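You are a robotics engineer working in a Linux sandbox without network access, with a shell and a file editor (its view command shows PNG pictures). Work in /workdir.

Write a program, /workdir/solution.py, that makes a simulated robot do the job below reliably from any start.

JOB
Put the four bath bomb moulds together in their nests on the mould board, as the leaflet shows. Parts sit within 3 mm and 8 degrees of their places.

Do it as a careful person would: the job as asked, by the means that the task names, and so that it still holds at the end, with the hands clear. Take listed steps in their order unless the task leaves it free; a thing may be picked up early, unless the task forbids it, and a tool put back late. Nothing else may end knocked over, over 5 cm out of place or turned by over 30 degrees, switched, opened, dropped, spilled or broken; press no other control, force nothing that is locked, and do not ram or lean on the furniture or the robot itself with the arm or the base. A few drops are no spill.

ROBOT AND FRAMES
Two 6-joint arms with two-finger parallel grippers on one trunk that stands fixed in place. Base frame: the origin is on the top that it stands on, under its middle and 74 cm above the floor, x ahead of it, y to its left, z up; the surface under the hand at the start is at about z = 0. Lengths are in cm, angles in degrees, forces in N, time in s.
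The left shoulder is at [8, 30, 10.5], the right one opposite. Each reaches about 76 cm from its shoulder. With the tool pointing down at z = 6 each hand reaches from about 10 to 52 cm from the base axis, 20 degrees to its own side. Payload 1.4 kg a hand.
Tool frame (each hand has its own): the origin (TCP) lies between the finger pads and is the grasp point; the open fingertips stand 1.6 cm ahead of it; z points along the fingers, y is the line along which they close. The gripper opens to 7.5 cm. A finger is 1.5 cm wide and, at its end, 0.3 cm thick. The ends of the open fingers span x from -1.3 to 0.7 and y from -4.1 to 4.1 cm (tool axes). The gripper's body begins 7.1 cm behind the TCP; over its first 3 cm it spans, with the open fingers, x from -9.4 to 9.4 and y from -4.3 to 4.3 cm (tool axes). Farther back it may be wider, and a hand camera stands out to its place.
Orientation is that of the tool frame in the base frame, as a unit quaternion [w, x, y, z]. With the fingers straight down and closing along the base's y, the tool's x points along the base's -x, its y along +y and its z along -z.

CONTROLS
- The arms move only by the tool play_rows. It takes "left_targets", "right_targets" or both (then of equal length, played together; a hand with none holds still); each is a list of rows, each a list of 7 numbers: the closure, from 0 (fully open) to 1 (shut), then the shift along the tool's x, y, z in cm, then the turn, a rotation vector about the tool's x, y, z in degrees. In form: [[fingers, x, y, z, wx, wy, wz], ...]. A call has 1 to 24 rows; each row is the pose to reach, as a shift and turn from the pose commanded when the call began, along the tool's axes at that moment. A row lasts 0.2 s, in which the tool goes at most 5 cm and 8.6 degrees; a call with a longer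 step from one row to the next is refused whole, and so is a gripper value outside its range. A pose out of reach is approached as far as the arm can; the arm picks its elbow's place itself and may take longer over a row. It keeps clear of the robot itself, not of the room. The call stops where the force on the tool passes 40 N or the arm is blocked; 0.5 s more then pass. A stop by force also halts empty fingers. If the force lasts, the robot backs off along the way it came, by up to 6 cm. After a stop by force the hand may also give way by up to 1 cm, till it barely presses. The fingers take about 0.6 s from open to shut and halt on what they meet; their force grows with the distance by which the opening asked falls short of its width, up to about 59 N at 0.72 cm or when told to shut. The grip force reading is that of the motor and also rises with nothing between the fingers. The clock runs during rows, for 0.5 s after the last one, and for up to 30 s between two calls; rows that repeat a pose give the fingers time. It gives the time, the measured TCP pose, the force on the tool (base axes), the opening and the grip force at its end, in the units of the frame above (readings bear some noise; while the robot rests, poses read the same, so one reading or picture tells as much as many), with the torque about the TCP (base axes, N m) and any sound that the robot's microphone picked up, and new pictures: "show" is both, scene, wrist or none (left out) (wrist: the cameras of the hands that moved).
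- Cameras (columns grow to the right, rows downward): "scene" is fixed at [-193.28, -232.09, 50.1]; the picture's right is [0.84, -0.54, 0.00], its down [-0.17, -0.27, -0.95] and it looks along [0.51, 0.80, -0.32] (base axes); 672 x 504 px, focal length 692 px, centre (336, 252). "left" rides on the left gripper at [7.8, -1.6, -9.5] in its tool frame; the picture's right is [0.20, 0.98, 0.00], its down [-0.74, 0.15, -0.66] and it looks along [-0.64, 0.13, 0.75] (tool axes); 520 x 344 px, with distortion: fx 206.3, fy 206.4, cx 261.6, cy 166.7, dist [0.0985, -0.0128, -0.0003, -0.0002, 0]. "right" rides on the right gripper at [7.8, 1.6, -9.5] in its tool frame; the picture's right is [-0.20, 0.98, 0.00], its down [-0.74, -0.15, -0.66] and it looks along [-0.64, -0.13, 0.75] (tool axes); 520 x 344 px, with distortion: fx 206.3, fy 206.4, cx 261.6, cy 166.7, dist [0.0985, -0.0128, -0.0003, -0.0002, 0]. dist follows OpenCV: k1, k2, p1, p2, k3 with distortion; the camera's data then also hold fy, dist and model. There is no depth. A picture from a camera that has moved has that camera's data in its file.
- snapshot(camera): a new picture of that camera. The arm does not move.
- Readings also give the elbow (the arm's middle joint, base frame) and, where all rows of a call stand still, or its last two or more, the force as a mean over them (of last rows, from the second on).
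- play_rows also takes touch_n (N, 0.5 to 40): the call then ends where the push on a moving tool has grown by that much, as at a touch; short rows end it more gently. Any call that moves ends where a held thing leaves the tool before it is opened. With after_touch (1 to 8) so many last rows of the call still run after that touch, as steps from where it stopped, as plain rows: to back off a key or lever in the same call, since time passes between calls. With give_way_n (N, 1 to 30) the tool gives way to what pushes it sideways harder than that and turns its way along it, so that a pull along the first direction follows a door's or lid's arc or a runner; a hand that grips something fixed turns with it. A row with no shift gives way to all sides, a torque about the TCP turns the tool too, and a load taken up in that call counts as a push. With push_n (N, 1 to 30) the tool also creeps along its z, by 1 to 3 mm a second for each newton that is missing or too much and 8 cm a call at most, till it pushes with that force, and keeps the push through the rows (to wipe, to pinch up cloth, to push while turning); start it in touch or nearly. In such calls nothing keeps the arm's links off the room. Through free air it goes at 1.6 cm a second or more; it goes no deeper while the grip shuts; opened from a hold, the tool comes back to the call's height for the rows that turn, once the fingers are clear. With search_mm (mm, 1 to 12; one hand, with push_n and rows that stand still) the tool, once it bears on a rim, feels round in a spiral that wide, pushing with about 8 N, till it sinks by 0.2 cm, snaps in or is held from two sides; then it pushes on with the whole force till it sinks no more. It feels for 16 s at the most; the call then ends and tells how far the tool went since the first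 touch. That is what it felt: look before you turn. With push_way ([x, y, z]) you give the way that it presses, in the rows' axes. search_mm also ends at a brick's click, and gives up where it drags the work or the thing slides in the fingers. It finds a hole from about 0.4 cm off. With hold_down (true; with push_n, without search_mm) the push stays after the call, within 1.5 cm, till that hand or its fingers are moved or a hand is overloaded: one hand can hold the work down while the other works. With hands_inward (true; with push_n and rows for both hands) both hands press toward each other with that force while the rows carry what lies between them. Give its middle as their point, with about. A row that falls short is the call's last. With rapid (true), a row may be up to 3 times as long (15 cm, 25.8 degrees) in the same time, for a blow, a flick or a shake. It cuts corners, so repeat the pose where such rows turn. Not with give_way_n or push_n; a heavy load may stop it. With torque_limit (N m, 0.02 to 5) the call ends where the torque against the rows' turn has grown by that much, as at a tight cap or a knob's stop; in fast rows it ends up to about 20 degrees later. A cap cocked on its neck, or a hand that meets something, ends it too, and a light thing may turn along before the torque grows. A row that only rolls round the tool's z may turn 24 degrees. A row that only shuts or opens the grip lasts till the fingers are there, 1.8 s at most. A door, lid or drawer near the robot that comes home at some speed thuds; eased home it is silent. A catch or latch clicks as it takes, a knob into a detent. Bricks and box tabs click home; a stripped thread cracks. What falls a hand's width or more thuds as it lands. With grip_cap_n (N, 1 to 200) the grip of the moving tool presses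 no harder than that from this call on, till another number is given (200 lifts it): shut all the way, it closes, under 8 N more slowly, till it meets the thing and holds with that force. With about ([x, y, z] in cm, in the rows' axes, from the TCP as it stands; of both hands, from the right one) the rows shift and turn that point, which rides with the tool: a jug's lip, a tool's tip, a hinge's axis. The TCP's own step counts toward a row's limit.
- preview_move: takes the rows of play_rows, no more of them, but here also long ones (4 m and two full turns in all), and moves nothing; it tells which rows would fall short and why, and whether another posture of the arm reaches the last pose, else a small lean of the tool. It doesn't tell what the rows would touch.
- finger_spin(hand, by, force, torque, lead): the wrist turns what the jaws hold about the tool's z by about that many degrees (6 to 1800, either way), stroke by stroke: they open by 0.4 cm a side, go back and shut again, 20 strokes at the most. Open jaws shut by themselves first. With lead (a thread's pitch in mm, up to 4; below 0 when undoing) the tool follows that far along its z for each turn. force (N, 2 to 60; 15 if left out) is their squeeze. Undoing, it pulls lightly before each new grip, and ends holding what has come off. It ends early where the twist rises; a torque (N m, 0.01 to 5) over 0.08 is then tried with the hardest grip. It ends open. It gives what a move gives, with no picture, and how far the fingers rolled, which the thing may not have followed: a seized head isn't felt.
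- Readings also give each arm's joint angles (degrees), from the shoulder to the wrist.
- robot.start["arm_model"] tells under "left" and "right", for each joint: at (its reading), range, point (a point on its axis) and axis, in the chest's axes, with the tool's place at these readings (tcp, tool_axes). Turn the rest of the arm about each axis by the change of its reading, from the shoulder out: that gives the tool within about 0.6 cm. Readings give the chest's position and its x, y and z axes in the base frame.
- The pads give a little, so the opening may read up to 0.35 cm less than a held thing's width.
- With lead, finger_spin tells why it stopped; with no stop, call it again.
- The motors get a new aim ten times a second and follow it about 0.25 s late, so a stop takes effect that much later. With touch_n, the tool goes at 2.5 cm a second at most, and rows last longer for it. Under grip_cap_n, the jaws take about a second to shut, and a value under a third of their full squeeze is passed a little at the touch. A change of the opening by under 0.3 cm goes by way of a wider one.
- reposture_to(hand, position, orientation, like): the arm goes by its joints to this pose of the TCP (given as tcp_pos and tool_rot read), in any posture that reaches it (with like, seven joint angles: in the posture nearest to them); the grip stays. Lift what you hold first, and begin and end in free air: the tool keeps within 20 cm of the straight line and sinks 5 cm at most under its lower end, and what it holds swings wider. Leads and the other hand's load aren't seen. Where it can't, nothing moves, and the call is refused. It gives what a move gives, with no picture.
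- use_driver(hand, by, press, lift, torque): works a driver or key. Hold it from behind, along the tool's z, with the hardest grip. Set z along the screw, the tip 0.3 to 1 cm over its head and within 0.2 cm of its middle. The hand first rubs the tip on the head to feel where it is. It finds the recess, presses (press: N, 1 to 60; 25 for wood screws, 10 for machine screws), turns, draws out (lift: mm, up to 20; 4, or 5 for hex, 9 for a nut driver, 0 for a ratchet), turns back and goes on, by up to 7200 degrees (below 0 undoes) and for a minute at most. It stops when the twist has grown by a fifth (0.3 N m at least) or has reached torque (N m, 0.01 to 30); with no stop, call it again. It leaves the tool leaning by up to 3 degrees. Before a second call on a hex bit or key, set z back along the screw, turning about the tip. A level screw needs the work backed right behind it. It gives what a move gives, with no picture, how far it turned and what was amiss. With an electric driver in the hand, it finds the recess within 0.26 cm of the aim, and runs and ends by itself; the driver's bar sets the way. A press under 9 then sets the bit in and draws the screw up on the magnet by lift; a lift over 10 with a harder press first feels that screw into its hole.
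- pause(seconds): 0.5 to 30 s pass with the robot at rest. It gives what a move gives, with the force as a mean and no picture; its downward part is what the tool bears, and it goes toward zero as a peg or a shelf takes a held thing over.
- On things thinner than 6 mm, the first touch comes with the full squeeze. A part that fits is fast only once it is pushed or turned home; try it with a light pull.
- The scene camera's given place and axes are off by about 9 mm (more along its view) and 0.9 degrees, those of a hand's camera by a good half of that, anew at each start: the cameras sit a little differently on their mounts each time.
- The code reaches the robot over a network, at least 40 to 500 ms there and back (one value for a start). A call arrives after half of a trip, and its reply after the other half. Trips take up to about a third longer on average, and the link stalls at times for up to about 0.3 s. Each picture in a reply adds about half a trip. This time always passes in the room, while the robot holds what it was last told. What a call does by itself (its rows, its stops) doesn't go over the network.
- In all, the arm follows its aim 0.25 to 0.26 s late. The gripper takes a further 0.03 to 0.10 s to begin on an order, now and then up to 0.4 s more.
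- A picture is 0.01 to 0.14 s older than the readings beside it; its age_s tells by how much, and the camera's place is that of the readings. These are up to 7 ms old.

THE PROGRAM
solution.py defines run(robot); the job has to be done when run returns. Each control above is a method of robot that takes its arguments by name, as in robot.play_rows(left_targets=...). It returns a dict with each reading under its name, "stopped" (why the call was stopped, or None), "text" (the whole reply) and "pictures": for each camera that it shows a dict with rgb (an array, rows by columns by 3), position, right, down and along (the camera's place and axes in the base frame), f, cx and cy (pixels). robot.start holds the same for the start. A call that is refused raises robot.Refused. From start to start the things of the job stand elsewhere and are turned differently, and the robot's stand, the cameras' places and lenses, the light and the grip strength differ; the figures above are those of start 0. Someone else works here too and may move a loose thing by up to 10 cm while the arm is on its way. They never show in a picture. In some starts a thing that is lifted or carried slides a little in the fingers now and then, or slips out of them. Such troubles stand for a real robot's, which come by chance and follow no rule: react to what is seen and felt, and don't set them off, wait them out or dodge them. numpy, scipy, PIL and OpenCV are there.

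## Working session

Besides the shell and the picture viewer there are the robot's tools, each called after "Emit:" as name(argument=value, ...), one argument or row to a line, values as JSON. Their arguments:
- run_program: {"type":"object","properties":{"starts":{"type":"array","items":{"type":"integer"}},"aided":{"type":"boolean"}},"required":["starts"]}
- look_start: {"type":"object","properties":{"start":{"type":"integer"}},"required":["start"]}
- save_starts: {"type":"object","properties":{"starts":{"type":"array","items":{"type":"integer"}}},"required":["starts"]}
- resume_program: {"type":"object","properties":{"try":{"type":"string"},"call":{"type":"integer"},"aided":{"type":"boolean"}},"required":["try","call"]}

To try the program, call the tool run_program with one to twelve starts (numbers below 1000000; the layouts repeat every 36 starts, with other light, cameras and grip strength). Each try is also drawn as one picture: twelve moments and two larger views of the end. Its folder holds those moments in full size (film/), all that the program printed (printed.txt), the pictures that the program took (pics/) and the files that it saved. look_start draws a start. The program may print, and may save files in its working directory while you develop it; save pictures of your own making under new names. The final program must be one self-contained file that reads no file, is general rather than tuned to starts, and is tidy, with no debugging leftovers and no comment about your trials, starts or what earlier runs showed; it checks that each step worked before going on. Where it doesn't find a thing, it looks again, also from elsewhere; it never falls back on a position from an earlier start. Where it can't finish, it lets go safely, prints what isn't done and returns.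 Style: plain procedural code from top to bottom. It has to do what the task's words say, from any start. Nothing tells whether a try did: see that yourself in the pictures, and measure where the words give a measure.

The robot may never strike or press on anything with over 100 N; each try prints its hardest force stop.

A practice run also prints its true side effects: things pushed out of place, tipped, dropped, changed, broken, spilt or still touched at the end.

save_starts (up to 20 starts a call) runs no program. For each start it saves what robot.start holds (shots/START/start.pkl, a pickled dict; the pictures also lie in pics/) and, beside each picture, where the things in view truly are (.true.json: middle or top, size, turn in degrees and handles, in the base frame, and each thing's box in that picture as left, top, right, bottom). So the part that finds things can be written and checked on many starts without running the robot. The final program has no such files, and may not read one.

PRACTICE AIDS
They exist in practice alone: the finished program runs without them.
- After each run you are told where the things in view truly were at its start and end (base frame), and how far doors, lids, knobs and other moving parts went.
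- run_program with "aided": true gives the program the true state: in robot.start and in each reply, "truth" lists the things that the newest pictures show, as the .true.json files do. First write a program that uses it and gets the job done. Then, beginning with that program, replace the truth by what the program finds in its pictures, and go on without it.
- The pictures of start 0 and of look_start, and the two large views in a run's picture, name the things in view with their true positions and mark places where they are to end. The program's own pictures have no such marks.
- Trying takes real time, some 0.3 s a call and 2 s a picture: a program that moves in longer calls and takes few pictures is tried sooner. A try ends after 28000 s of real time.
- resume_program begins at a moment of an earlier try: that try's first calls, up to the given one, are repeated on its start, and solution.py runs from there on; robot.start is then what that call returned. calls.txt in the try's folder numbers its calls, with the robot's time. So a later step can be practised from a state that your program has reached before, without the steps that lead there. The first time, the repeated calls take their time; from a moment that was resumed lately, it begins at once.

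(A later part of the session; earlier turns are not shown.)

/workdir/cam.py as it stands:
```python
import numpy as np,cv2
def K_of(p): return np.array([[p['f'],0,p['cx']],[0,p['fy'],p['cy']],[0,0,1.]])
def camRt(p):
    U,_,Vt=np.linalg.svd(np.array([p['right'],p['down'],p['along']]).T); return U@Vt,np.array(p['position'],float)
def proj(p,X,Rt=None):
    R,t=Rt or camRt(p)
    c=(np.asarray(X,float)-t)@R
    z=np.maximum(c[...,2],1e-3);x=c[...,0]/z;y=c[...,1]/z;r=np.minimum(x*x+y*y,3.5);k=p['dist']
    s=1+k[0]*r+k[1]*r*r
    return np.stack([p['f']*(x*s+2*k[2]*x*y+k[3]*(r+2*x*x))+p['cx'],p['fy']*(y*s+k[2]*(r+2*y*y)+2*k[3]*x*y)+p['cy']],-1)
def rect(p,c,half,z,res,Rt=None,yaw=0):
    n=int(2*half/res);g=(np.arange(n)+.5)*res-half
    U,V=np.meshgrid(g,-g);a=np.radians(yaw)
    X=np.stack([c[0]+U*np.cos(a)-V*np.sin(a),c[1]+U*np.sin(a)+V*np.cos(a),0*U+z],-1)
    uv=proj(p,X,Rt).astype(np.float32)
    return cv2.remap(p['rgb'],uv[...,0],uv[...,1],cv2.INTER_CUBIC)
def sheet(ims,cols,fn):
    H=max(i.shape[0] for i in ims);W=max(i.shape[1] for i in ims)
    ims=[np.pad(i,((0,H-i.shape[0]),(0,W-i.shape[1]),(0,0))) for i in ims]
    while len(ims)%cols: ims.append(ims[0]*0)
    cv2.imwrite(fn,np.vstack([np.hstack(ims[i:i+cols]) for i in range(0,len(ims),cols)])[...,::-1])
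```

```bash
cd /workdir && cat cal1.py && cat calf.py && cat v.py && cat e3.py && ls runs
```

```text
import pickle,sys
from shape import *
from cam import sheet
np.set_printoptions(precision=2,suppress=True,linewidth=170)
Ls={s:pickle.load(open(f'runs/005_start{s}/log.pkl','rb'))['log'] for s in(2,9)}
def fingers(p):
    g=cv2.cvtColor(p['rgb'],cv2.COLOR_RGB2GRAY)
    d=(g<0.45*np.percentile(g,90)).astype(np.uint8)
    d=cv2.morphologyEx(d,cv2.MORPH_OPEN,np.ones((11,11),np.uint8));return cv2.dilate(d,np.ones((15,15),np.uint8))
def measure(p,S,C,L,board,col=None):
    k,sil,rim=visible(S,C)
    if board: k=k[rim];sil=sil[rim];rim=rim[rim]
    uv,n=project(p,S,C,k)
    ok=(uv[:,0]>L+2)&(uv[:,0]<517-L)&(uv[:,1]>L+2)&(uv[:,1]<341-L)&(app(C,S['P'][k])[:,2]>1)
    k,uv,n,sil,rim=k[ok],uv[ok],n[ok],sil[ok],rim[ok]
    if 'img' not in p:
        p['img']=cv2.GaussianBlur(p['rgb'].astype(np.float32),(0,0),0.6);p['fm']=fingers(p)
        p['chr']=(p['img']+8)/(p['img'].sum(2,keepdims=True)+24)
    s,pr=profile(p['img'],uv,n,L+1)
    d=pr[:,2:]-pr[:,:-2]
    if board: g=np.maximum(d.mean(2),0)
    else:
        g=np.linalg.norm(d,axis=2)/1.7
        if L>3:
            s,pc=profile(p['chr'],uv,n,L+1);g=np.maximum(-(pc[:,2:]-pc[:,:-2])@col,0)*400*rim[:,None]
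    off,st=peak(s[1:-1],g,L)
    w=np.clip((st-2)/8,0,1)
    if board: w=np.clip((st-8)/10,0,1)*(1-p['fm'][uv[:,1].astype(int),uv[:,0].astype(int)])
    return k,uv+n*off[:,None],n,w
def fit(p,S,C0,board,Ls=(16,16,10,10,6,6,3,3,2,2),col=None,C=None,sig=np.r_[1.5,1.5,.7,.06,.06,.08]):
    C=C0.copy() if C is None else C
    for L in Ls:
        k,q,n,w=measure(p,S,C,L,board,col)
        for it in range(3):
            f=lambda C:((pix(p,app(C,S['P'][k]))-q)*n).sum(1)
            r=f(C);J=np.array([(f(C@nudge(e*1e-4))-r)/1e-4 for e in np.eye(6)]).T
            ww=w/(1+(r/(0.25*L))**2)/(0.5*L)**2
            C=C@nudge(-np.linalg.solve(J.T@(J*ww[:,None])+np.diag(sig**-2.),J.T@(ww*r)+diff(inv(C0)@C)/sig**2))
    return C,(w*(abs(r)<0.7)).sum(),len(k)
def coarse(p,S,C0):
    g=cv2.cvtColor(p['rgb'],cv2.COLOR_RGB2GRAY)
    th=cv2.GaussianBlur(cv2.morphologyEx(g,cv2.MORPH_BLACKHAT,np.ones((13,13),np.uint8)).astype(np.float32),(0,0),2.5)
    P=S['P'][S['G'][:,2]==1][::3];best=(-1,None)
    for a in np.radians(np.arange(-8,9,2)):
        for x in np.arange(-2.4,2.5,.3):
            for y in np.arange(-2.4,2.5,.3):
                C=C0@nudge([x,y,0,0,0,a]);uv=pix(p,app(C,P)).astype(np.float32)
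                v=np.minimum(cv2.remap(th,uv[None,:,0],uv[None,:,1],1),50).sum()
                if v>best[0]: best=(v,C)
    return best[1]
COL=dict(heart=(1,-.65,-.35),star=(.65,.35,-1),round=(-1,.5,.5),hexagon=(0,-1,1))
if __name__=='__main__':
    views=[];ims=[]
    S=solid(prisms('board',None,PAR))
    for s,L in Ls.items():
        for i,l in enumerate(L):
            if l['tag']=='board' and (s==9 or i<20):
                p=l['pic'];C0=inv(cam_pose(p))@flat(33.4,1,0,-90)
                C,a,b=fit(p,S,C0,True,Ls=(8,6,6,4,3,3,2,2),C=coarse(p,S,C0));print(s,i,int(a),b,diff(inv(C0)@C)*[1,1,1,57,57,57])
                views.append((s,i,'board',None,C));
                if len(views)%5==1: ims.append(draw(p,[(S,C)],1.5))
    pickle.dump(views,open('tmp/views_b.pkl','wb'));sheet(ims[:9],3,'tmp/m.png')
import pickle,kin
from geo import *
from cam import sheet
np.set_printoptions(precision=3,suppress=True,linewidth=170)
groups=[]
for s in range(36):
    d=pickle.load(open(f'shots/{s}/start.pkl','rb'))
    for h in('left','right'):
        p=d['pictures'][h];X=inv(pose(kin.qmat(d[h+'_tool_rot']),d[h+'_tcp_pos']))@cam_pose(p)
        groups.append(dict(s=s,h=h,X0=X,d=np.zeros(6),pics=[(p,7.5)]))
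for h in('left','right'):
    Xs=[g['X0'] for g in groups if g['h']==h];Xm=Xs[0]@nudge(np.mean([diff(inv(Xs[0])@X) for X in Xs],0));print(h,Xm)
    for g in groups:
        if g['h']==h: g['X0']=Xm
for l in pickle.load(open('runs/006_start9/log.pkl','rb'))['log']:
    w=l['r'][l['h']+'_grip_width']
    if l['tag']=='open' and w>2: groups[18+(l['h']=='right')]['pics'].append((l['pic'],w))
N=np.array([[.65,.2,1.5],[.65,.75,-.5],[.65,2.2,-4],[-.55,0,1.5],[-2.2,.05,-.5],[-4.2,.2,-2.8]])
SEG=[(0,1,1),(1,2,1),(3,4,-1),(4,5,-1)]
def pts(N,w):
    P=[];T=[];O=[]
    for sg in(-1,1):
        for a,b,o in SEG:
            for s in np.linspace(.05,.95,12):
                q=N[a]+s*(N[b]-N[a]);P.append([q[0],sg*(w/2+q[1]),q[2]]);T.append((N[b]-N[a])*[1,sg,1]);O.append([0,sg*o,0])
    return np.array(P),np.array(T),np.array(O)
for L in(24,24,16,16,10,10,6,6,4,4,3,3,2,2,2,2):
    H=np.eye(12)/.5**2;gr=np.zeros(12);rs=[]
    for g in groups:
        obs=[]
        for p,w in g['pics']:
            P,T,O=pts(N,w);C=inv(g['X0']@nudge(g['d']));uv=pix(p,app(C,P));t=pix(p,app(C,P+.01*T))-uv;n=np.c_[t[:,1],-t[:,0]];n/=np.linalg.norm(n,axis=1)[:,None]
            n*=np.sign((n*(pix(p,app(C,P+.01*O))-uv)).sum(1))[:,None]
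            im=cv2.GaussianBlur(p['rgb'].max(2).astype(np.float32),(0,0),.6);s,pr=profile(im,uv,n,L+2)
            e=np.maximum(pr[:,3:-1]-pr[:,1:-3],0)[:,1:-1] if 0 else np.maximum(pr[:,5:-3]-pr[:,3:-5],0)*(pr[:,:-8]<85)
            off,st=peak(s[4:-4],e,L);obs.append((p,w,uv+n*off[:,None],n,np.clip((st-5)/15,0,1)))
        F=lambda N,d:np.concatenate([((pix(p,app(inv(g['X0']@nudge(d)),pts(N,w)[0]))-q)*n).sum(1) for p,w,q,n,_ in obs])
        w=np.concatenate([o[4] for o in obs]);sig=np.r_[.5,.5,.5,.008,.008,.008]
        for it in range(2):
            r=F(N,g['d']);J=np.array([(F(N,g['d']+e*1e-4)-r)/1e-4 for e in np.eye(6)]).T;ww=w/(1+(r/(.3*L))**2)/(.5*L)**2
            Hi=np.linalg.inv(J.T@(J*ww[:,None])+np.diag(sig**-2));g['d']=g['d']-Hi@(J.T@(ww*r)+g['d']/sig**2)
        r=F(N,g['d']);rs+=list(abs(r[w>.5]))
        if L<=16:
            A=[]
            for j in range(12):
                N2=N.copy();N2[j//2,j%2]+=1e-4;A.append((F(N2,g['d'])-r)/1e-4)
            A=np.array(A).T;B=A.T@(J*ww[:,None]);H+=A.T@(A*ww[:,None])-B@Hi@B.T;gr+=A.T@(ww*r)-B@Hi@(J.T@(ww*r)+g['d']/sig**2)
    N[:,:2]-=np.linalg.solve(H,gr).reshape(6,2);print(L,np.median(rs),np.percentile(rs,90))
print(N);D=np.array([g['d'] for g in groups]);print(D.mean(0),D.std(0),abs(D).max(0));print(groups[18]['d'],groups[19]['d'],groups[5]['d'])
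import sys,cv2,numpy as np
# usage: v.py out cols scale files...
out,cols,sc=sys.argv[1],int(sys.argv[2]),float(sys.argv[3])
ims=[]
for f in sys.argv[4:]:
    im=cv2.imread(f)
    if im.shape[0]==344: im=im[::-1,::-1]
    im=cv2.resize(im,None,fx=sc,fy=sc,interpolation=cv2.INTER_CUBIC)
    cv2.putText(im,f.split('/')[-1],(4,14),0,0.5,(0,255,0),1)
    ims.append(im)
H=max(i.shape[0] for i in ims);W=max(i.shape[1] for i in ims)
ims=[np.pad(i,((0,H-i.shape[0]),(0,W-i.shape[1]),(0,0))) for i in ims]
while len(ims)%cols: ims.append(ims[0]*0)
cv2.imwrite(out,np.vstack([np.hstack(ims[i:i+cols]) for i in range(0,len(ims),cols)]))
def run(robot):
    np.set_printoptions(precision=2,suppress=True,linewidth=150)
    M={h:model(robot.start,h) for h in('left','right')}
    log=[];last={}
    def go(h,p,yaw,pi):
        R=tool(yaw,pi)
        q,e=ik(M[h],np.array(p,float),R,[0,20,80,60,90,0])
        if e>0.05: print('no ik',p,yaw,pi);return False
        try: last['r']=robot.reposture_to(hand=h,position=[float(x) for x in p],orientation=matq(R),like=[float(x) for x in np.insert(q,2,0)])
        except robot.Refused as e: print('refused',e);return False
        return True
    def snap(h,tag):
        s=robot.snapshot(camera=h)
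        log.append(dict(h=h,tag=tag,r={k:v for k,v in last['r'].items() if k not in('text','truth')},pic=s['pictures'][h],truth=s['truth']))
    def rows(h,rw,**k):
        last['r']=robot.play_rows(**{h+'_targets':rw},**k);return last['r']
    for h,sg in(('right',-1),('left',1)):
        go(h,[30,30*sg,22],0,70)
        for c in(0,.2,.4,.6,.8,1):
            r=rows(h,[[c,0,0,0,0,0,0]]);print(c,r[h+'_grip_width'],r[h+'_grasp_force'],r['time']);snap(h,'open')
        rows(h,[[0,0,0,0,0,0,0]])
    go('right',[24,-16,22],90,50)
    for yaw in(0,-45,-90,-135,-175):
        if go('left',[22,4,13],yaw,0): snap('right','see')
    go('left',[22,4,13],-90,0)
    go('right',[24,-12,14],90,65);snap('right','see')
    go('left',[22,4,13],0,0);snap('right','see')
    go('left',[28,28,16],0,10)
    go('right',[30,-6,12],40,10)
    rows('right',[[0,0,0,z,0,0,0] for z in(1,2,3,4)])
    p0=np.array(last['r']['right_tcp_pos']);R0=qmat(last['r']['right_tool_rot']);cmd=np.zeros(3)
    for ax in range(3):
        for st in [.1]*6+[-.1]*8+[.2]*3+[-.4]:
            d=np.eye(3)[ax]*st;cmd+=d
            r=rows('right',[[0,*map(float,d),0,0,0]])
            print('cmd',cmd,'got',R0.T@(r['right_tcp_pos']-p0),np.degrees(Ro.from_matrix(R0.T@qmat(r['right_tool_rot'])).as_rotvec()),r['right_contact_force'],r['time'])
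    for k in range(3):
        r=robot.pause(seconds=1);print('pause',R0.T@(r['right_tcp_pos']-p0))
    pickle.dump(dict(log=log,start={k:v for k,v in robot.start.items()}),open('log.pkl','wb'))
002_start1
004_start0
005_start2
005_start9
006_start9
```

View /workdir/start0/pics/000_scene.png

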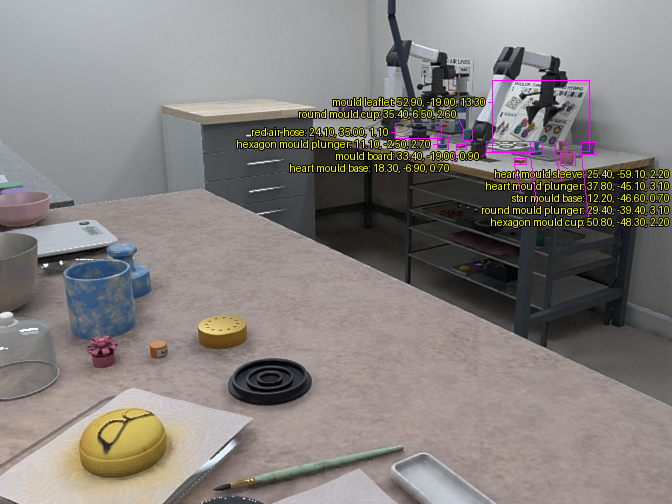

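```bash
cd /workdir && cat tab.py && python3 tab.py | head -80; cat leaf.py; cat err1.py; cat cam.py; ls runs/005_start9/pics | head -5; ls runs/005_start9/pics | wc -l
```

```text
import json,glob,pickle,sys
for s in range(36):
    T={}
    for f in glob.glob(f'shots/{s}/pics/*.true.json'):
        for t in json.load(open(f))['things']:
            T[t['name']]=t
    d=pickle.load(open(f'shots/{s}/start.pkl','rb'))
    print('---',s,'L',d['left_tcp_pos'],'R',d['right_tcp_pos'], 'scene',d['pictures']['scene']['position'])
    print('   '+'; '.join(f"{n.replace(' mould','')} {t['centre']} {t.get('yaw')}"+(f" tilt{t['tilt']}" if t.get('tilt') else '') for n,t in T.items() if 'mould' in n))
    print('   other:',[n for n in T if 'mould' not in n])
--- 0 L [30.59, 29.69, 12.62] R [39.69, -29.69, 11.84] scene [-193.28 -232.09   50.1 ]
   mould board [33.4, -19.0, 0.9] -90.0; heart base [18.3, -6.9, 0.7] 63.0; heart sleeve [25.4, -59.1, 2.2] -20.0; heart plunger [37.8, -45.1, 3.1] -53.0; star base [12.2, -46.6, 0.7] -138.0; star sleeve [51.2, 14.7, 2.2] 46.0; round cup [35.4, 6.5, 2.6] 95.0; round plunger [29.4, -39.4, 3.1] -54.0; hexagon cup [50.8, -48.3, 2.2] 156.0; hexagon plunger [11.1, -2.5, 2.7] -82.0; mould leaflet [52.9, -19.0, 13.3] -90.0
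   other: ['blue hose plug', 'red hose plug', 'blue air hose', 'red air hose']
--- 1 L [30.58, 29.7, 12.58] R [18.73, -62.84, 11.79] scene [-209.46 -270.65   65.1 ]
   mould board [27.6, -28.4, 0.9] -92.0; heart base [53.6, -4.0, 0.7] 120.0; heart sleeve [14.9, -50.7, 2.2] 13.0; heart plunger [49.1, -58.3, 2.7] -25.0; star base [25.0, -68.2, 0.7] 145.0; star sleeve [29.5, 10.3, 2.2] -150.0; star plunger [9.5, -2.0, 2.7] 109.0; round cup [29.6, -11.7, 2.6] -123.0; round plunger [31.5, -44.7, 3.1] -136.0; hexagon cup [29.3, -53.0, 2.6] 150.0; hexagon plunger [39.0, -6.1, 3.1] -89.0
   other: ['blue hose plug', 'red hose plug', 'blue air hose', 'yellow hose plug']
--- 2 L [39.68, 29.69, 10.44] R [39.84, -29.67, 11.64] scene [-119.3  -215.    133.08]
   mould board [33.4, 1.0, 0.9] -90.0; heart sleeve [46.5, -29.0, 2.2] 0.0; heart plunger [17.1, -3.3, 2.7] 164.0; star sleeve [19.6, 36.1, 2.2] -99.0; star plunger [33.7, 21.2, 3.1] -33.0; round cup [29.1, 31.5, 2.6] 68.0; round plunger [31.6, -18.0, 3.1] -161.0; hexagon cup [37.0, -36.5, 2.2] -92.0; hexagon plunger [28.5, 39.8, 2.7] 18.0; mould leaflet [52.9, 1.0, 13.3] -90.0
   other: ['sleeve pan', 'plunger pan', 'red hose plug', 'blue hose plug', 'red air hose', 'bath bomb press']
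--- 3 L [38.75, 22.09, 13.17] R [39.88, -29.64, 12.18] scene [-55.88 110.12 131.93]
   mould board [28.3, 5.1, 0.9] -90.0; heart base [12.3, 47.2, 0.7] 111.0; heart sleeve [14.0, -23.8, 2.2] 69.0; heart plunger [33.3, -20.2, 3.1] -73.0; star base [12.1, -10.4, 0.7] -86.0; star sleeve [25.3, 23.9, 2.6] 133.0; round cup [45.4, 36.1, 2.2] -148.0; round plunger [22.8, -14.5, 3.1] 81.0; hexagon cup [18.3, -35.6, 2.2] 86.0; hexagon plunger [14.0, 5.1, 2.7] 105.0; mould leaflet [47.9, 6.0, 13.3] -90.0
   other: ['sleeve pan', 'plunger pan', 'red hose plug', 'blue hose plug', 'blue air hose']
--- 4 L [39.84, 29.66, 11.8] R [39.79, -29.7, 12.55] scene [-56.71 146.11  53.18]
   mould board [33.4, 16.0, 0.9] -90.0; heart base [15.8, 48.4, 0.7] -45.0; heart sleeve [22.0, -25.7, 2.2] 48.0; star sleeve [29.4, 34.3, 2.6] 125.0; star plunger [30.0, 45.3, 3.1] -137.0; round cup [50.4, 47.3, 2.2] -125.0; round plunger [49.7, -19.8, 2.7] -57.0; hexagon cup [52.7, -11.6, 2.2] 86.0; hexagon plunger [18.4, 20.7, 2.7] -111.0; mould leaflet [52.9, 16.0, 13.3] -90.0
   other: ['sleeve pan', 'plunger pan', 'red hose plug', 'blue hose plug', 'blue air hose', 'red air hose']
--- 5 L [38.86, 22.0, 11.86] R [16.02, -54.12, 12.44] scene [-113.3    93.26  123.3 ]
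   mould board [29.3, -8.8, 0.9] -85.0; heart base [31.4, 31.5, 0.7] 99.0; heart sleeve [37.6, -40.0, 2.6] -80.0; heart plunger [50.0, -39.0, 2.7] 112.0; star base [16.3, -25.7, 0.7] -61.0; star sleeve [21.8, 29.0, 2.2] -173.0; star plunger [29.2, 6.8, 3.1] 82.0; round cup [36.7, 7.7, 2.6] -164.0; round plunger [26.6, -49.0, 2.7] 71.0; hexagon cup [35.4, -50.1, 2.2] 115.0; hexagon plunger [10.5, 9.5, 2.7] 63.0
   other: ['sleeve pan', 'red hose plug', 'blue hose plug', 'blue air hose']
--- 6 L [39.88, 29.67, 12.61] R [39.6, -29.65, 11.9] scene [-38.57  87.17 145.04]
   mould board [33.4, 1.0, 0.9] -90.0; heart base [16.7, 33.8, 0.7] -111.0; heart sleeve [9.8, -14.1, 2.2] -60.0; heart plunger [16.6, -4.0, 2.7] -8.0; star base [37.9, -29.4, 1.1] 126.0; star sleeve [10.2, 16.9, 2.2] 162.0; star plunger [38.1, 17.6, 3.1] -110.0; round plunger [54.0, -26.2, 2.7] 92.0; hexagon cup [20.8, -39.4, 2.2] 7.0; hexagon plunger [18.7, 8.2, 2.7] -3.0
   other: ['sleeve pan', 'plunger pan', 'red hose plug', 'blue hose plug', 'blue air hose']
--- 7 L [24.23, 49.04, 10.79] R [39.74, -29.68, 11.74] scene [-210.41 -229.85   95.74]
   mould board [32.9, 1.9, 0.9] -93.0; heart sleeve [11.2, -12.2, 2.2] -143.0; heart plunger [37.9, -15.6, 3.1] -140.0; star sleeve [26.0, 39.2, 2.2] 4.0; round cup [38.0, 31.3, 2.6] -90.0; round plunger [13.1, 0.7, 2.7] -175.0; hexagon cup [21.8, -39.6, 2.2] -113.0
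   other: ['red air hose', 'blue air hose', 'blue hose plug', 'red hose plug', 'plunger pan', 'yellow hose plug', 'yellow air hose', 'sleeve pan', 'bath bomb press']
--- 8 L [39.81, 29.63, 10.97] R [39.71, -29.67, 11.86] scene [-52.42 126.54  85.41]
   mould board [28.5, 0.6, 0.9] -171.0; heart base [36.4, 25.0, 1.1] 99.0; heart sleeve [49.1, -28.7, 2.2] 101.0; heart plunger [16.5, -25.4, 2.7] -86.0; star base [35.6, -29.2, 1.1] 144.0; star sleeve [17.6, 29.5, 2.2] -163.0; star plunger [34.0, 39.9, 2.7] -95.0; round cup [50.3, 33.6, 2.2] 71.0; round plunger [18.1, -14.6, 2.7] 32.0; hexagon cup [32.9, -42.6, 2.2] -131.0; hexagon plunger [26.1, 27.6, 3.1] 5.0
   other: ['sleeve pan', 'plunger pan', 'red hose plug', 'blue hose plug', 'blue air hose']
--- 9 L [39.78, 29.65, 11.29] R [39.5, -29.68, 12.17] scene [-203.7  -241.37   81.1 ]
   mould board [33.4, 1.0, 0.9] -90.0; heart base [15.0, 31.8, 0.7] -109.0; heart sleeve [26.7, -29.4, 2.6] -50.0; heart plunger [12.3, -11.5, 2.7] 15.0; star base [35.2, -22.9, 1.1] -33.0; star sleeve [51.7, 29.8, 2.2] 8.0; star plunger [31.6, 40.0, 2.7] -145.0; round plunger [16.0, -3.3, 2.7] 117.0; hexagon cup [31.7, -41.4, 2.2] -5.0; hexagon plunger [35.7, 28.2, 3.1] 56.0; mould leaflet [52.9, 1.0, 13.3] -90.0
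   other: ['sleeve pan', 'plunger pan', 'red hose plug', 'blue hose plug', 'red air hose']
--- 10 L [30.65, 29.7, 12.11] R [18.74, -62.87, 12.16] scene [-58.91  76.95 151.62]
   mould board [33.4, -29.0, 0.9] -90.0; heart base [16.1, 1.4, 0.7] -4.0; heart sleeve [49.8, -56.7, 2.2] 121.0; heart plunger [32.6, -46.6, 3.1] -86.0; star base [9.0, -51.3, 0.7] -33.0; star sleeve [18.9, -7.0, 2.2] 71.0; star plunger [57.5, -2.4, 2.7] -124.0; round cup [27.2, 11.2, 2.2] -1.0; round plunger [34.6, -59.5, 3.1] 0.0; hexagon cup [16.8, -42.7, 2.2] -83.0; hexagon plunger [10.0, -18.3, 2.7] -102.0
   other: ['blue hose plug', 'red hose plug', 'blue air hose', 'yellow hose plug']
--- 11 L [39.81, 29.66, 11.69] R [39.78, -29.63, 12.15] scene [-101.89  127.6    74.81]
   mould board [32.6, -0.9, 0.9] -90.0; heart base [27.2, 41.5, 0.7] -156.0; heart sleeve [15.1, -16.3, 2.2] 1.0; heart plunger [35.9, -23.2, 3.1] -25.0; star sleeve [47.4, 28.2, 2.2] -176.0; star plunger [15.0, 12.6, 2.7] 60.0; round plunger [13.5, -0.5, 2.7] -113.0; hexagon cup [21.0, -37.1, 2.2] 153.0; hexagon plunger [27.0, 21.6, 3.1] -66.0; mould leaflet [52.9, 1.0, 13.3] -90.0
   other: ['sleeve pan', 'plunger pan', 'red hose plug', 'blue hose plug', 'blue air hose']
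--- 12 L [39.69, 29.62, 10.97] R [39.7, -29.68, 11.85] scene [-185.43 -218.3    50.26]
   mould board [33.4, 1.0, 0.9] -90.0; heart sleeve [48.6, -33.3, 2.2] -88.0; heart plunger [36.7, -14.9, 3.1] 52.0; star base [28.3, -23.8, 1.1] 137.0; star sleeve [28.8, 40.8, 2.2] 140.0; star plunger [17.0, -2.2, 2.7] 154.0; round cup [17.2, 31.1, 2.2] 35.0; round plunger [20.5, -41.1, 2.7] -87.0; hexagon cup [11.9, -13.8, 2.2] -68.0; mould leaflet [52.9, 1.0, 13.3] -90.0
   other: ['sleeve pan', 'plunger pan', 'red hose plug', 'blue hose plug', 'bath bomb pan', 'divider pan']
--- 13 L [39.72, 29.66, 10.62] R [39.84, -29.62, 11.65] scene [-43.59  95.63 142.  ]
   mould board [33.4, 11.0, 0.9] -90.0; heart base [15.5, 32.3, 0.7] -168.0; heart sleeve [14.9, -16.7, 2.2] -83.0; heart plunger [17.9, 3.6, 2.7] -84.0; star base [37.1, -13.6, 1.1] -161.0; star plunger [39.5, 29.9, 3.1] 0.0; round cup [50.2, 37.4, 2.2] -138.0; round plunger [30.1, -12.8, 3.1] 78.0; hexagon cup [53.2, -15.9, 2.2] -17.0; hexagon plunger [17.1, 13.1, 2.7] 134.0; mould leaflet [52.9, 11.0, 13.3] -90.0
   other: ['sleeve pan', 'plunger pan', 'red hose plug', 'blue hose plug', 'blue air hose']
--- 14 L [38.87, 22.05, 14.8] R [39.5, -29.76, 11.96] scene [-69.87 111.31  85.54]
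   mould board [18.4, -8.7, 0.9] -84.0; heart sleeve [35.2, -8.0, 2.2] -63.0; heart plunger [20.0, -27.4, 2.7] 111.0; star base [34.7, -26.5, 1.1] -161.0; star sleeve [16.2, 6.9, 2.2] 21.0; star plunger [50.4, 19.2, 2.7] -174.0; round cup [38.0, 21.3, 2.6] -90.0; round plunger [34.5, -36.2, 3.1] -44.0; hexagon cup [40.1, -50.2, 2.2] 67.0; mould leaflet [52.9, -9.0, 13.3] -90.0
   other: ['plunger pan', 'sleeve pan', 'red hose plug', 'blue hose plug', 'blue air hose']
--- 15 L [38.57, 22.08, 13.57] R [19.82, -62.51, 11.69] scene [-212.28 -234.93  103.47]
   mould board [32.1, -7.3, 0.9] -93.0; heart sleeve [18.4, -43.4, 2.2] -178.0; heart plunger [25.1, -28.8, 3.1] 80.0; star base [27.7, -50.0, 0.7] 51.0; star sleeve [17.7, -3.2, 2.2] 10.0; star plunger [49.3, 17.7, 2.7] 135.0; round cup [16.8, 10.7, 2.2] 64.0; hexagon cup [50.4, -40.7, 2.2] -27.0; mould leaflet [52.9, -9.2, 13.3] -90.0
   other: ['sleeve pan', 'red hose plug', 'blue hose plug', 'blue air hose', 'red air hose', 'plunger pan']
--- 16 L [30.61, 29.64, 12.21] R [18.77, -62.92, 11.71] scene [-201.36 -233.93   52.75]
   mould board [28.1, -30.0, 0.9] -86.0; heart base [10.8, 0.7, 0.7] 177.0; heart sleeve [26.5, -45.6, 2.6] 135.0; heart plunger [41.3, -67.9, 2.7] -48.0; star base [14.1, -47.6, 0.7] -30.0; star sleeve [24.6, 11.0, 2.2] 158.0; star plunger [18.5, -11.5, 2.7] 165.0; round cup [48.9, 4.9, 2.2] 165.0; round plunger [50.9, -55.7, 2.7] -95.0; hexagon cup [36.7, -55.3, 2.6] 21.0; hexagon plunger [37.7, -5.4, 3.1] 3.0
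   other: ['blue hose plug', 'red hose plug', 'blue air hose', 'yellow hose plug']
--- 17 L [30.45, 29.81, 13.66] R [18.97, -62.79, 11.68] scene [-196.   -229.96   48.95]
   mould board [32.7, -19.3, 0.9] -88.0; heart base [51.5, 8.0, 0.7] -64.0; heart sleeve [30.6, -49.9, 2.6] -98.0; heart plunger [38.3, -48.1, 3.1] -30.0; star base [15.5, -59.2, 0.7] 107.0; star plunger [15.4, -9.4, 2.7] 22.0; round cup [27.8, -2.8, 2.6] -26.0; round plunger [17.2, -38.3, 2.7] 146.0; hexagon cup [42.8, -58.7, 2.2] -130.0; hexagon plunger [30.0, 20.4, 2.7] -137.0
   other: ['blue hose plug', 'red hose plug', 'blue air hose', 'red air hose']
--- 18 L [39.84, 29.65, 10.72] R [39.75, -29.63, 11.83] scene [-200.63 -206.6    46.99]
   mould board [32.9, -0.6, 0.9] -93.0; heart sleeve [46.9, -32.4, 2.2] 58.0; heart plunger [16.9, 1.2, 2.7] -141.0; star base [26.2, -19.4, 1.1] 26.0; star sleeve [38.3, 31.0, 2.6] 105.0; round cup [49.2, 30.6, 2.2] 38.0; round plunger [12.9, -13.0, 2.7] 104.0; hexagon cup [26.8, -38.8, 2.2] -90.0; hexagon plunger [28.6, 23.6, 3.1] -95.0; mould leaflet [53.4, 1.8, 13.3] -90.0
   other: ['sleeve pan', 'plunger pan', 'red hose plug', 'blue hose plug', 'bath bomb pan', 'divider pan']
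--- 19 L [39.79, 29.68, 11.07] R [39.69, -29.66, 11.94] scene [-130.86 -240.02  150.15]
   mould board [19.5, 6.0, 0.9] 169.0; heart base [51.3, 35.2, 0.7] -62.0; heart sleeve [24.6, -35.3, 2.2] 78.0; heart plunger [37.8, -4.3, 2.7] -32.0; star sleeve [36.1, 33.4, 2.6] 145.0; star plunger [28.2, 46.9, 2.7] 1.0; round cup [38.4, 22.2, 2.6] -67.0; round plunger [27.8, -15.8, 3.1] -78.0; hexagon cup [11.1, -11.4, 2.2] -33.0; hexagon plunger [38.0, 12.2, 2.7] 14.0; mould leaflet [52.9, 6.0, 13.3] -90.0
   other: ['sleeve pan', 'plunger pan', 'red hose plug', 'bath bomb press']
--- 20 L [30.62, 29.65, 11.67] R [39.73, -29.66, 11.76] scene [-180.22 -264.94  108.64]
   mould board [33.4, -19.0, 0.9] -90.0; heart sleeve [17.8, -51.1, 2.2] 127.0; heart plunger [16.3, -25.8, 2.7] 5.0; star base [34.0, -63.4, 0.7] -167.0; star sleeve [22.7, 19.4, 2.2] -117.0; star plunger [33.0, 17.9, 2.7] -34.0; round cup [14.6, -2.8, 2.2] 107.0; round plunger [45.2, -55.0, 2.7] 4.0; hexagon cup [29.1, -44.0, 2.6] 120.0; hexagon plunger [48.3, 9.1, 2.7] -160.0; mould leaflet [52.9, -19.0, 13.3] -90.0
   other: ['blue hose plug', 'red hose plug', 'blue air hose', 'red air hose']
--- 21 L [30.56, 29.66, 12.67] R [18.6, -62.91, 11.64] scene [-84.71  92.86 117.96]
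   mould board [33.4, -19.0, 0.9] -90.0; heart base [12.3, -1.6, 0.7] -29.0; heart sleeve [11.7, -52.3, 2.2] 159.0; heart plunger [19.6, -13.2, 2.7] 164.0; star base [37.2, -61.9, 0.7] -138.0; star sleeve [27.6, 19.6, 2.2] -115.0; star plunger [30.7, 10.1, 3.1] 138.0; round cup [34.6, -2.5, 2.6] 13.0; hexagon cup [38.0, -49.3, 2.6] -75.0; hexagon plunger [25.1, 1.7, 3.1] -94.0
   other: ['blue hose plug', 'red hose plug', 'blue air hose', 'red air hose']
--- 22 L [30.53, 29.66, 13.33] R [39.77, -29.69, 11.79] scene [-32.38  69.01 155.25]
   mould board [33.4, -19.0, 0.9] -90.0; heart sleeve [18.9, -36.6, 2.2] -6.0; heart plunger [54.3, -45.4, 2.7] 97.0; star base [33.6, -36.4, 1.1] 101.0; star sleeve [10.2, -5.1, 2.2] 53.0; star plunger [36.2, 3.6, 3.1] -82.0; round cup [51.3, 9.3, 2.2] 78.0; round plunger [14.7, -21.5, 2.7] -117.0; hexagon cup [13.4, -51.3, 2.2] -24.0; hexagon plunger [26.3, 6.9, 3.1] -129.0; mould leaflet [52.9, -19.0, 13.3] -90.0
   other: ['blue hose plug', 'red hose plug', 'blue air hose', 'red air hose']
--- 23 L [39.73, 29.68, 10.33] R [41.66, -29.54, 13.05] scene [-53.87  96.93 147.  ]
   mould board [33.4, 11.0, 0.9] -90.0; heart base [33.8, 28.6, 1.1] -23.0; heart sleeve [26.0, -28.7, 2.2] -45.0; heart plunger [26.7, -12.3, 3.1] -20.0; star base [17.3, -21.6, 0.7] 139.0; star sleeve [50.6, 43.5, 2.2] -114.0; star plunger [18.5, 44.7, 2.7] 110.0; round cup [38.0, 41.3, 2.6] -90.0; round plunger [15.7, 9.6, 2.7] 31.0; hexagon cup [35.2, -19.8, 2.6] -173.0; mould leaflet [52.9, 11.0, 13.3] -90.0
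   other: ['sleeve pan', 'plunger pan', 'red hose plug', 'blue hose plug', 'blue air hose']
--- 24 L [30.66, 29.7, 11.77] R [39.74, -29.68, 11.81] scene [-82.69  97.23 119.76]
   mould board [33.4, -19.0, 0.9] -90.0; heart base [15.7, -6.8, 0.7] -72.0; heart sleeve [11.5, -51.0, 2.2] 125.0; heart plunger [27.3, -34.3, 3.1] 155.0; star base [32.8, -48.2, 1.1] -15.0; star sleeve [27.6, 21.0, 2.2] -58.0; star plunger [35.5, 1.2, 3.1] 133.0; round cup [25.5, 6.5, 2.6] -84.0; round plunger [53.0, -47.9, 2.7] -124.0; hexagon plunger [18.4, -22.9, 2.7] -106.0; mould leaflet [52.9, -19.0, 13.3] -90.0
   other: ['blue hose plug', 'red hose plug', 'blue air hose', 'red air hose']
--- 25 L [39.82, 29.62, 11.0] R [39.66, -29.66, 11.88] scene [-51.68 103.23 140.98]
   mould board [33.4, 11.0, 0.9] -90.0; heart base [14.9, 13.8, 0.7] 128.0; heart sleeve [27.7, -10.7, 2.6] -79.0; heart plunger [50.4, -24.4, 2.7] -83.0; star base [15.8, -0.2, 0.7] -40.0; star sleeve [14.7, 32.5, 2.2] -87.0; star plunger [38.1, 27.6, 3.1] -110.0; round cup [53.3, 38.4, 2.2] -107.0; round plunger [18.9, -8.6, 2.7] -123.0; hexagon cup [17.9, -30.1, 2.2] -93.0; hexagon plunger [18.8, 45.2, 2.7] -87.0; mould leaflet [52.9, 11.0, 13.3] -90.0
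   other: ['sleeve pan', 'plunger pan', 'red hose plug', 'blue hose plug']
--- 26 L [30.54, 29.71, 12.34] R [39.69, -29.66, 11.89] scene [ -93.73 -239.69  149.44]
   mould board [32.6, -29.4, 0.9] -90.0; heart base [47.3, 1.3, 0.7] -128.0; heart sleeve [12.5, -43.0, 2.2] 42.0; heart plunger [52.4, -57.2, 2.7] 37.0; star base [37.5, -60.4, 1.1] 174.0; star sleeve [28.6, 10.2, 2.2] -2.0; star plunger [10.9, 1.0, 2.7] 9.0; round cup [8.6, -14.0, 2.2] -135.0; round plunger [17.9, -56.2, 2.7] -139.0; hexagon cup [21.9, -69.2, 2.2] -175.0; hexagon plunger [34.5, -10.7, 3.1] -91.0; mould leaflet [52.9, -29.0, 13.3] -90.0
from cal1 import *
from scipy.optimize import minimize
views=[v for v in pickle.load(open('tmp/views2.pkl','rb')) if v[2]=='board' and (v[0],v[1])!=(2,7)]
V=[]
for s,i,f,k,C in views:
    p=Ls[s][i]['pic'];im=p['rgb'].astype(np.float32);fm=fingers(p)
    d=np.median([Ls[s][j]['pic']['rgb'].max(2) for j in range(len(Ls[s])) if Ls[s][j]['h']==Ls[s][i]['h']],0)<85
    fm=cv2.dilate(d.astype(np.uint8),np.ones((9,9),np.uint8))
    im/=np.percentile(im[fm==0],75,axis=0)
    V.append((p,C@inv(flat(33.4,1,0,-90)),im,fm))
def tex(x0,tilt,res,blur=0):
    U,W=np.meshgrid(np.arange(23,-23,-res),np.arange(34,-2,-res));a=np.radians(tilt)
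    X=np.stack([x0+W*np.sin(a),1+U,W*np.cos(a)],-1);o=[]
    for p,C,im,fm in V:
        c=app(C,X);uv=pix(p,c).astype(np.float32)
        t=cv2.remap(im,uv[...,0],uv[...,1],1);m=cv2.remap(fm,uv[...,0],uv[...,1],0,borderValue=1)
        t[(m>0)|(c[...,2]<2)]=np.nan;o.append(t)
    return np.array(o)
import warnings;warnings.simplefilter('ignore')
def cost(x):
    T=tex(*x,.25)[:,10:-12,12:-12];return np.nanmean(np.abs(T-np.nanmean(T,0)))
r=minimize(cost,[43.3,35.],method='Nelder-Mead',options=dict(xatol=.02,fatol=1,initial_simplex=[[43.3,35],[43.8,35],[43.3,33]]));print(r.x)
T=np.nan_to_num(np.nanmedian(tex(*r.x,.05),0));np.save('tmp/leaf.npy',T)
ims=[np.uint8(np.clip(T*220,0,255))]
def box(im,p,C,lo,hi,col):
    for a in range(3):
        for i in(0,1):
            for j in(0,1):
                X=np.zeros((60,3));X[:,a]=np.linspace(lo[a],hi[a],60);X[:,(a+1)%3]=(lo,hi)[i][(a+1)%3];X[:,(a+2)%3]=(lo,hi)[j][(a+2)%3]
                cv2.polylines(im,[np.int32(pix(p,app(C,X))*5)],False,col,1)
from cal1 import coarse
import json,shape
D=pickle.load(open('runs/006_start9/log.pkl','rb'));L=[l for l in D['log'] if l['tag']=='see']
import kin
m=kin.model(D['start'],'right')
for l in(L[5],L[4]):
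    q=np.array(l['r']['right_joint angles'])[kin.J];p0,R=kin.fk(m,q);p1,R1=kin.fk(m,q+[1.63,-1.24,2.33,-3.23,0.73,-0.09]);p=l['pic']
    C=inv(pose(R1,p1)@inv(pose(R,p0))@cam_pose(p)@nudge([-0.02,0.35,0.36,0.002,-0.001,0]))
    im=cv2.resize(p['rgb'],None,fx=5,fy=5,interpolation=cv2.INTER_CUBIC)
    box(im,p,C,(34.5,42,0),(56,94,8),(255,0,0));box(im,p,C,(43,42,0),(56,58,29),(0,255,0))
    c=(pix(p,app(C,[45,45,13]))*5).astype(int);ims.append(im[max(0,c[1]-360):c[1]+360,c[0]-280:c[0]+280][::-1,::-1])
cv2.imwrite('tmp/m.png',np.hstack([np.pad(i,((0,720-len(i)),(0,0),(0,0))) for i in ims])[...,::-1])
from cal1 import *
import kin
from scipy.optimize import least_squares
views=pickle.load(open('tmp/views2.pkl','rb'))
for s0,h in((2,'right'),(9,'right'),(9,'left')):
    st=pickle.load(open(f'runs/005_start{s0}/log.pkl','rb'))['start'];m=kin.model(st,h)
    rows=[]
    for s,i,f,k,C in views:
        l=Ls[s][i]
        if s!=s0 or l['h']!=h or f=='round': continue
        t=[t for t in l['truth'] if t['name']==(f+' mould '+k if k else 'mould board')][0]
        W=flat(*t['centre'][:2],t['foot_top_z'][0],t['yaw'])
        if f=='star': W=W@flat(0,-.15,0,0)
        Tr=pose(kin.qmat(l['r'][h+'_tool_rot']),l['r'][h+'_tcp_pos']);Cr=cam_pose(l['pic'])
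        q=np.array(l['r'][h+'_joint angles'])[kin.J];qp=np.array(Ls[s][i-1]['r'][h+'_joint angles'])[kin.J]
        rows.append((i,f,W,C,Tr,Cr,q,qp))
    X0=inv(rows[0][4])@rows[0][5]
    print(s0,h,'error of tool (mount nominal), base axes')
    for i,f,W,C,Tr,Cr,q,qp in rows:
        Tt=W@inv(C)@inv(X0)
        if f=='board': print(i,q.round(0),Tt[:3,3]-Tr[:3,3],np.degrees(rvec(Tt[:3,:3]@Tr[:3,:3].T)),'tool',np.degrees(rvec(Tr[:3,:3].T@Tt[:3,:3])))
    def res(x,mode):
        o=[]
        for i,f,W,C,Tr,Cr,q,qp in rows:
            p,R,P,A=kin.fk(m,q,True);cg=p-R@[4,0,15]
            tq=np.array([A[j]@np.cross(cg-P[j],[0,0,-1]) for j in range(6)])/30
            dq=x[6:12]+(mode>0)*x[12:18]*tq+(mode>1)*x[18:24]*np.sign(q-qp)
            p1,R1=kin.fk(m,q+dq);E=pose(R1,p1)@inv(pose(R,p))
            d=diff(inv(W)@E@Cr@nudge(x[:6])@C)
            o.append(d*[1,1,1,57.3,57.3,57.3]/([.05,.05,.05,.2,.2,.2] if f=='board' else [.1,.1,.15,1,1,1]))
        return np.r_[np.ravel(o),x[:3]/.5,x[3:6]/.01,x[6:]/3]
    for mode in(0,1,2):
        r=least_squares(res,np.zeros(24),args=(mode,),loss='soft_l1');e=r.fun[:-24].reshape(-1,6);b=np.array([w[1]=='board' for w in rows])
        print(mode,r.x[:3],np.degrees(r.x[3:6]),r.x[6:12],r.x[12:18],r.x[18:]);print('   rms board',e[b].std(0)*[.05,.05,.05,.2,.2,.2],'parts',e[~b].std(0)*[.1,.1,.15,1,1,1])
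import numpy as np,cv2
def K_of(p): return np.array([[p['f'],0,p['cx']],[0,p['fy'],p['cy']],[0,0,1.]])
def camRt(p):
    U,_,Vt=np.linalg.svd(np.array([p['right'],p['down'],p['along']]).T); return U@Vt,np.array(p['position'],float)
def proj(p,X,Rt=None):
    R,t=Rt or camRt(p)
    c=(np.asarray(X,float)-t)@R
    z=np.maximum(c[...,2],1e-3);x=c[...,0]/z;y=c[...,1]/z;r=np.minimum(x*x+y*y,3.5);k=p['dist']
    s=1+k[0]*r+k[1]*r*r
    return np.stack([p['f']*(x*s+2*k[2]*x*y+k[3]*(r+2*x*x))+p['cx'],p['fy']*(y*s+k[2]*(r+2*y*y)+2*k[3]*x*y)+p['cy']],-1)
def rect(p,c,half,z,res,Rt=None,yaw=0):
    n=int(2*half/res);g=(np.arange(n)+.5)*res-half
    U,V=np.meshgrid(g,-g);a=np.radians(yaw)
    X=np.stack([c[0]+U*np.cos(a)-V*np.sin(a),c[1]+U*np.sin(a)+V*np.cos(a),0*U+z],-1)
    uv=proj(p,X,Rt).astype(np.float32)
    return cv2.remap(p['rgb'],uv[...,0],uv[...,1],cv2.INTER_CUBIC)
def sheet(ims,cols,fn):
    H=max(i.shape[0] for i in ims);W=max(i.shape[1] for i in ims)
    ims=[np.pad(i,((0,H-i.shape[0]),(0,W-i.shape[1]),(0,0))) for i in ims]
    while len(ims)%cols: ims.append(ims[0]*0)
    cv2.imwrite(fn,np.vstack([np.hstack(ims[i:i+cols]) for i in range(0,len(ims),cols)])[...,::-1])
000_left.json
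000_left.png
000_right.json
000_right.png
000_scene.json
154Exception ignored on flushing sys.stdout:
BrokenPipeError: [Errno 32] Broken pipe
```

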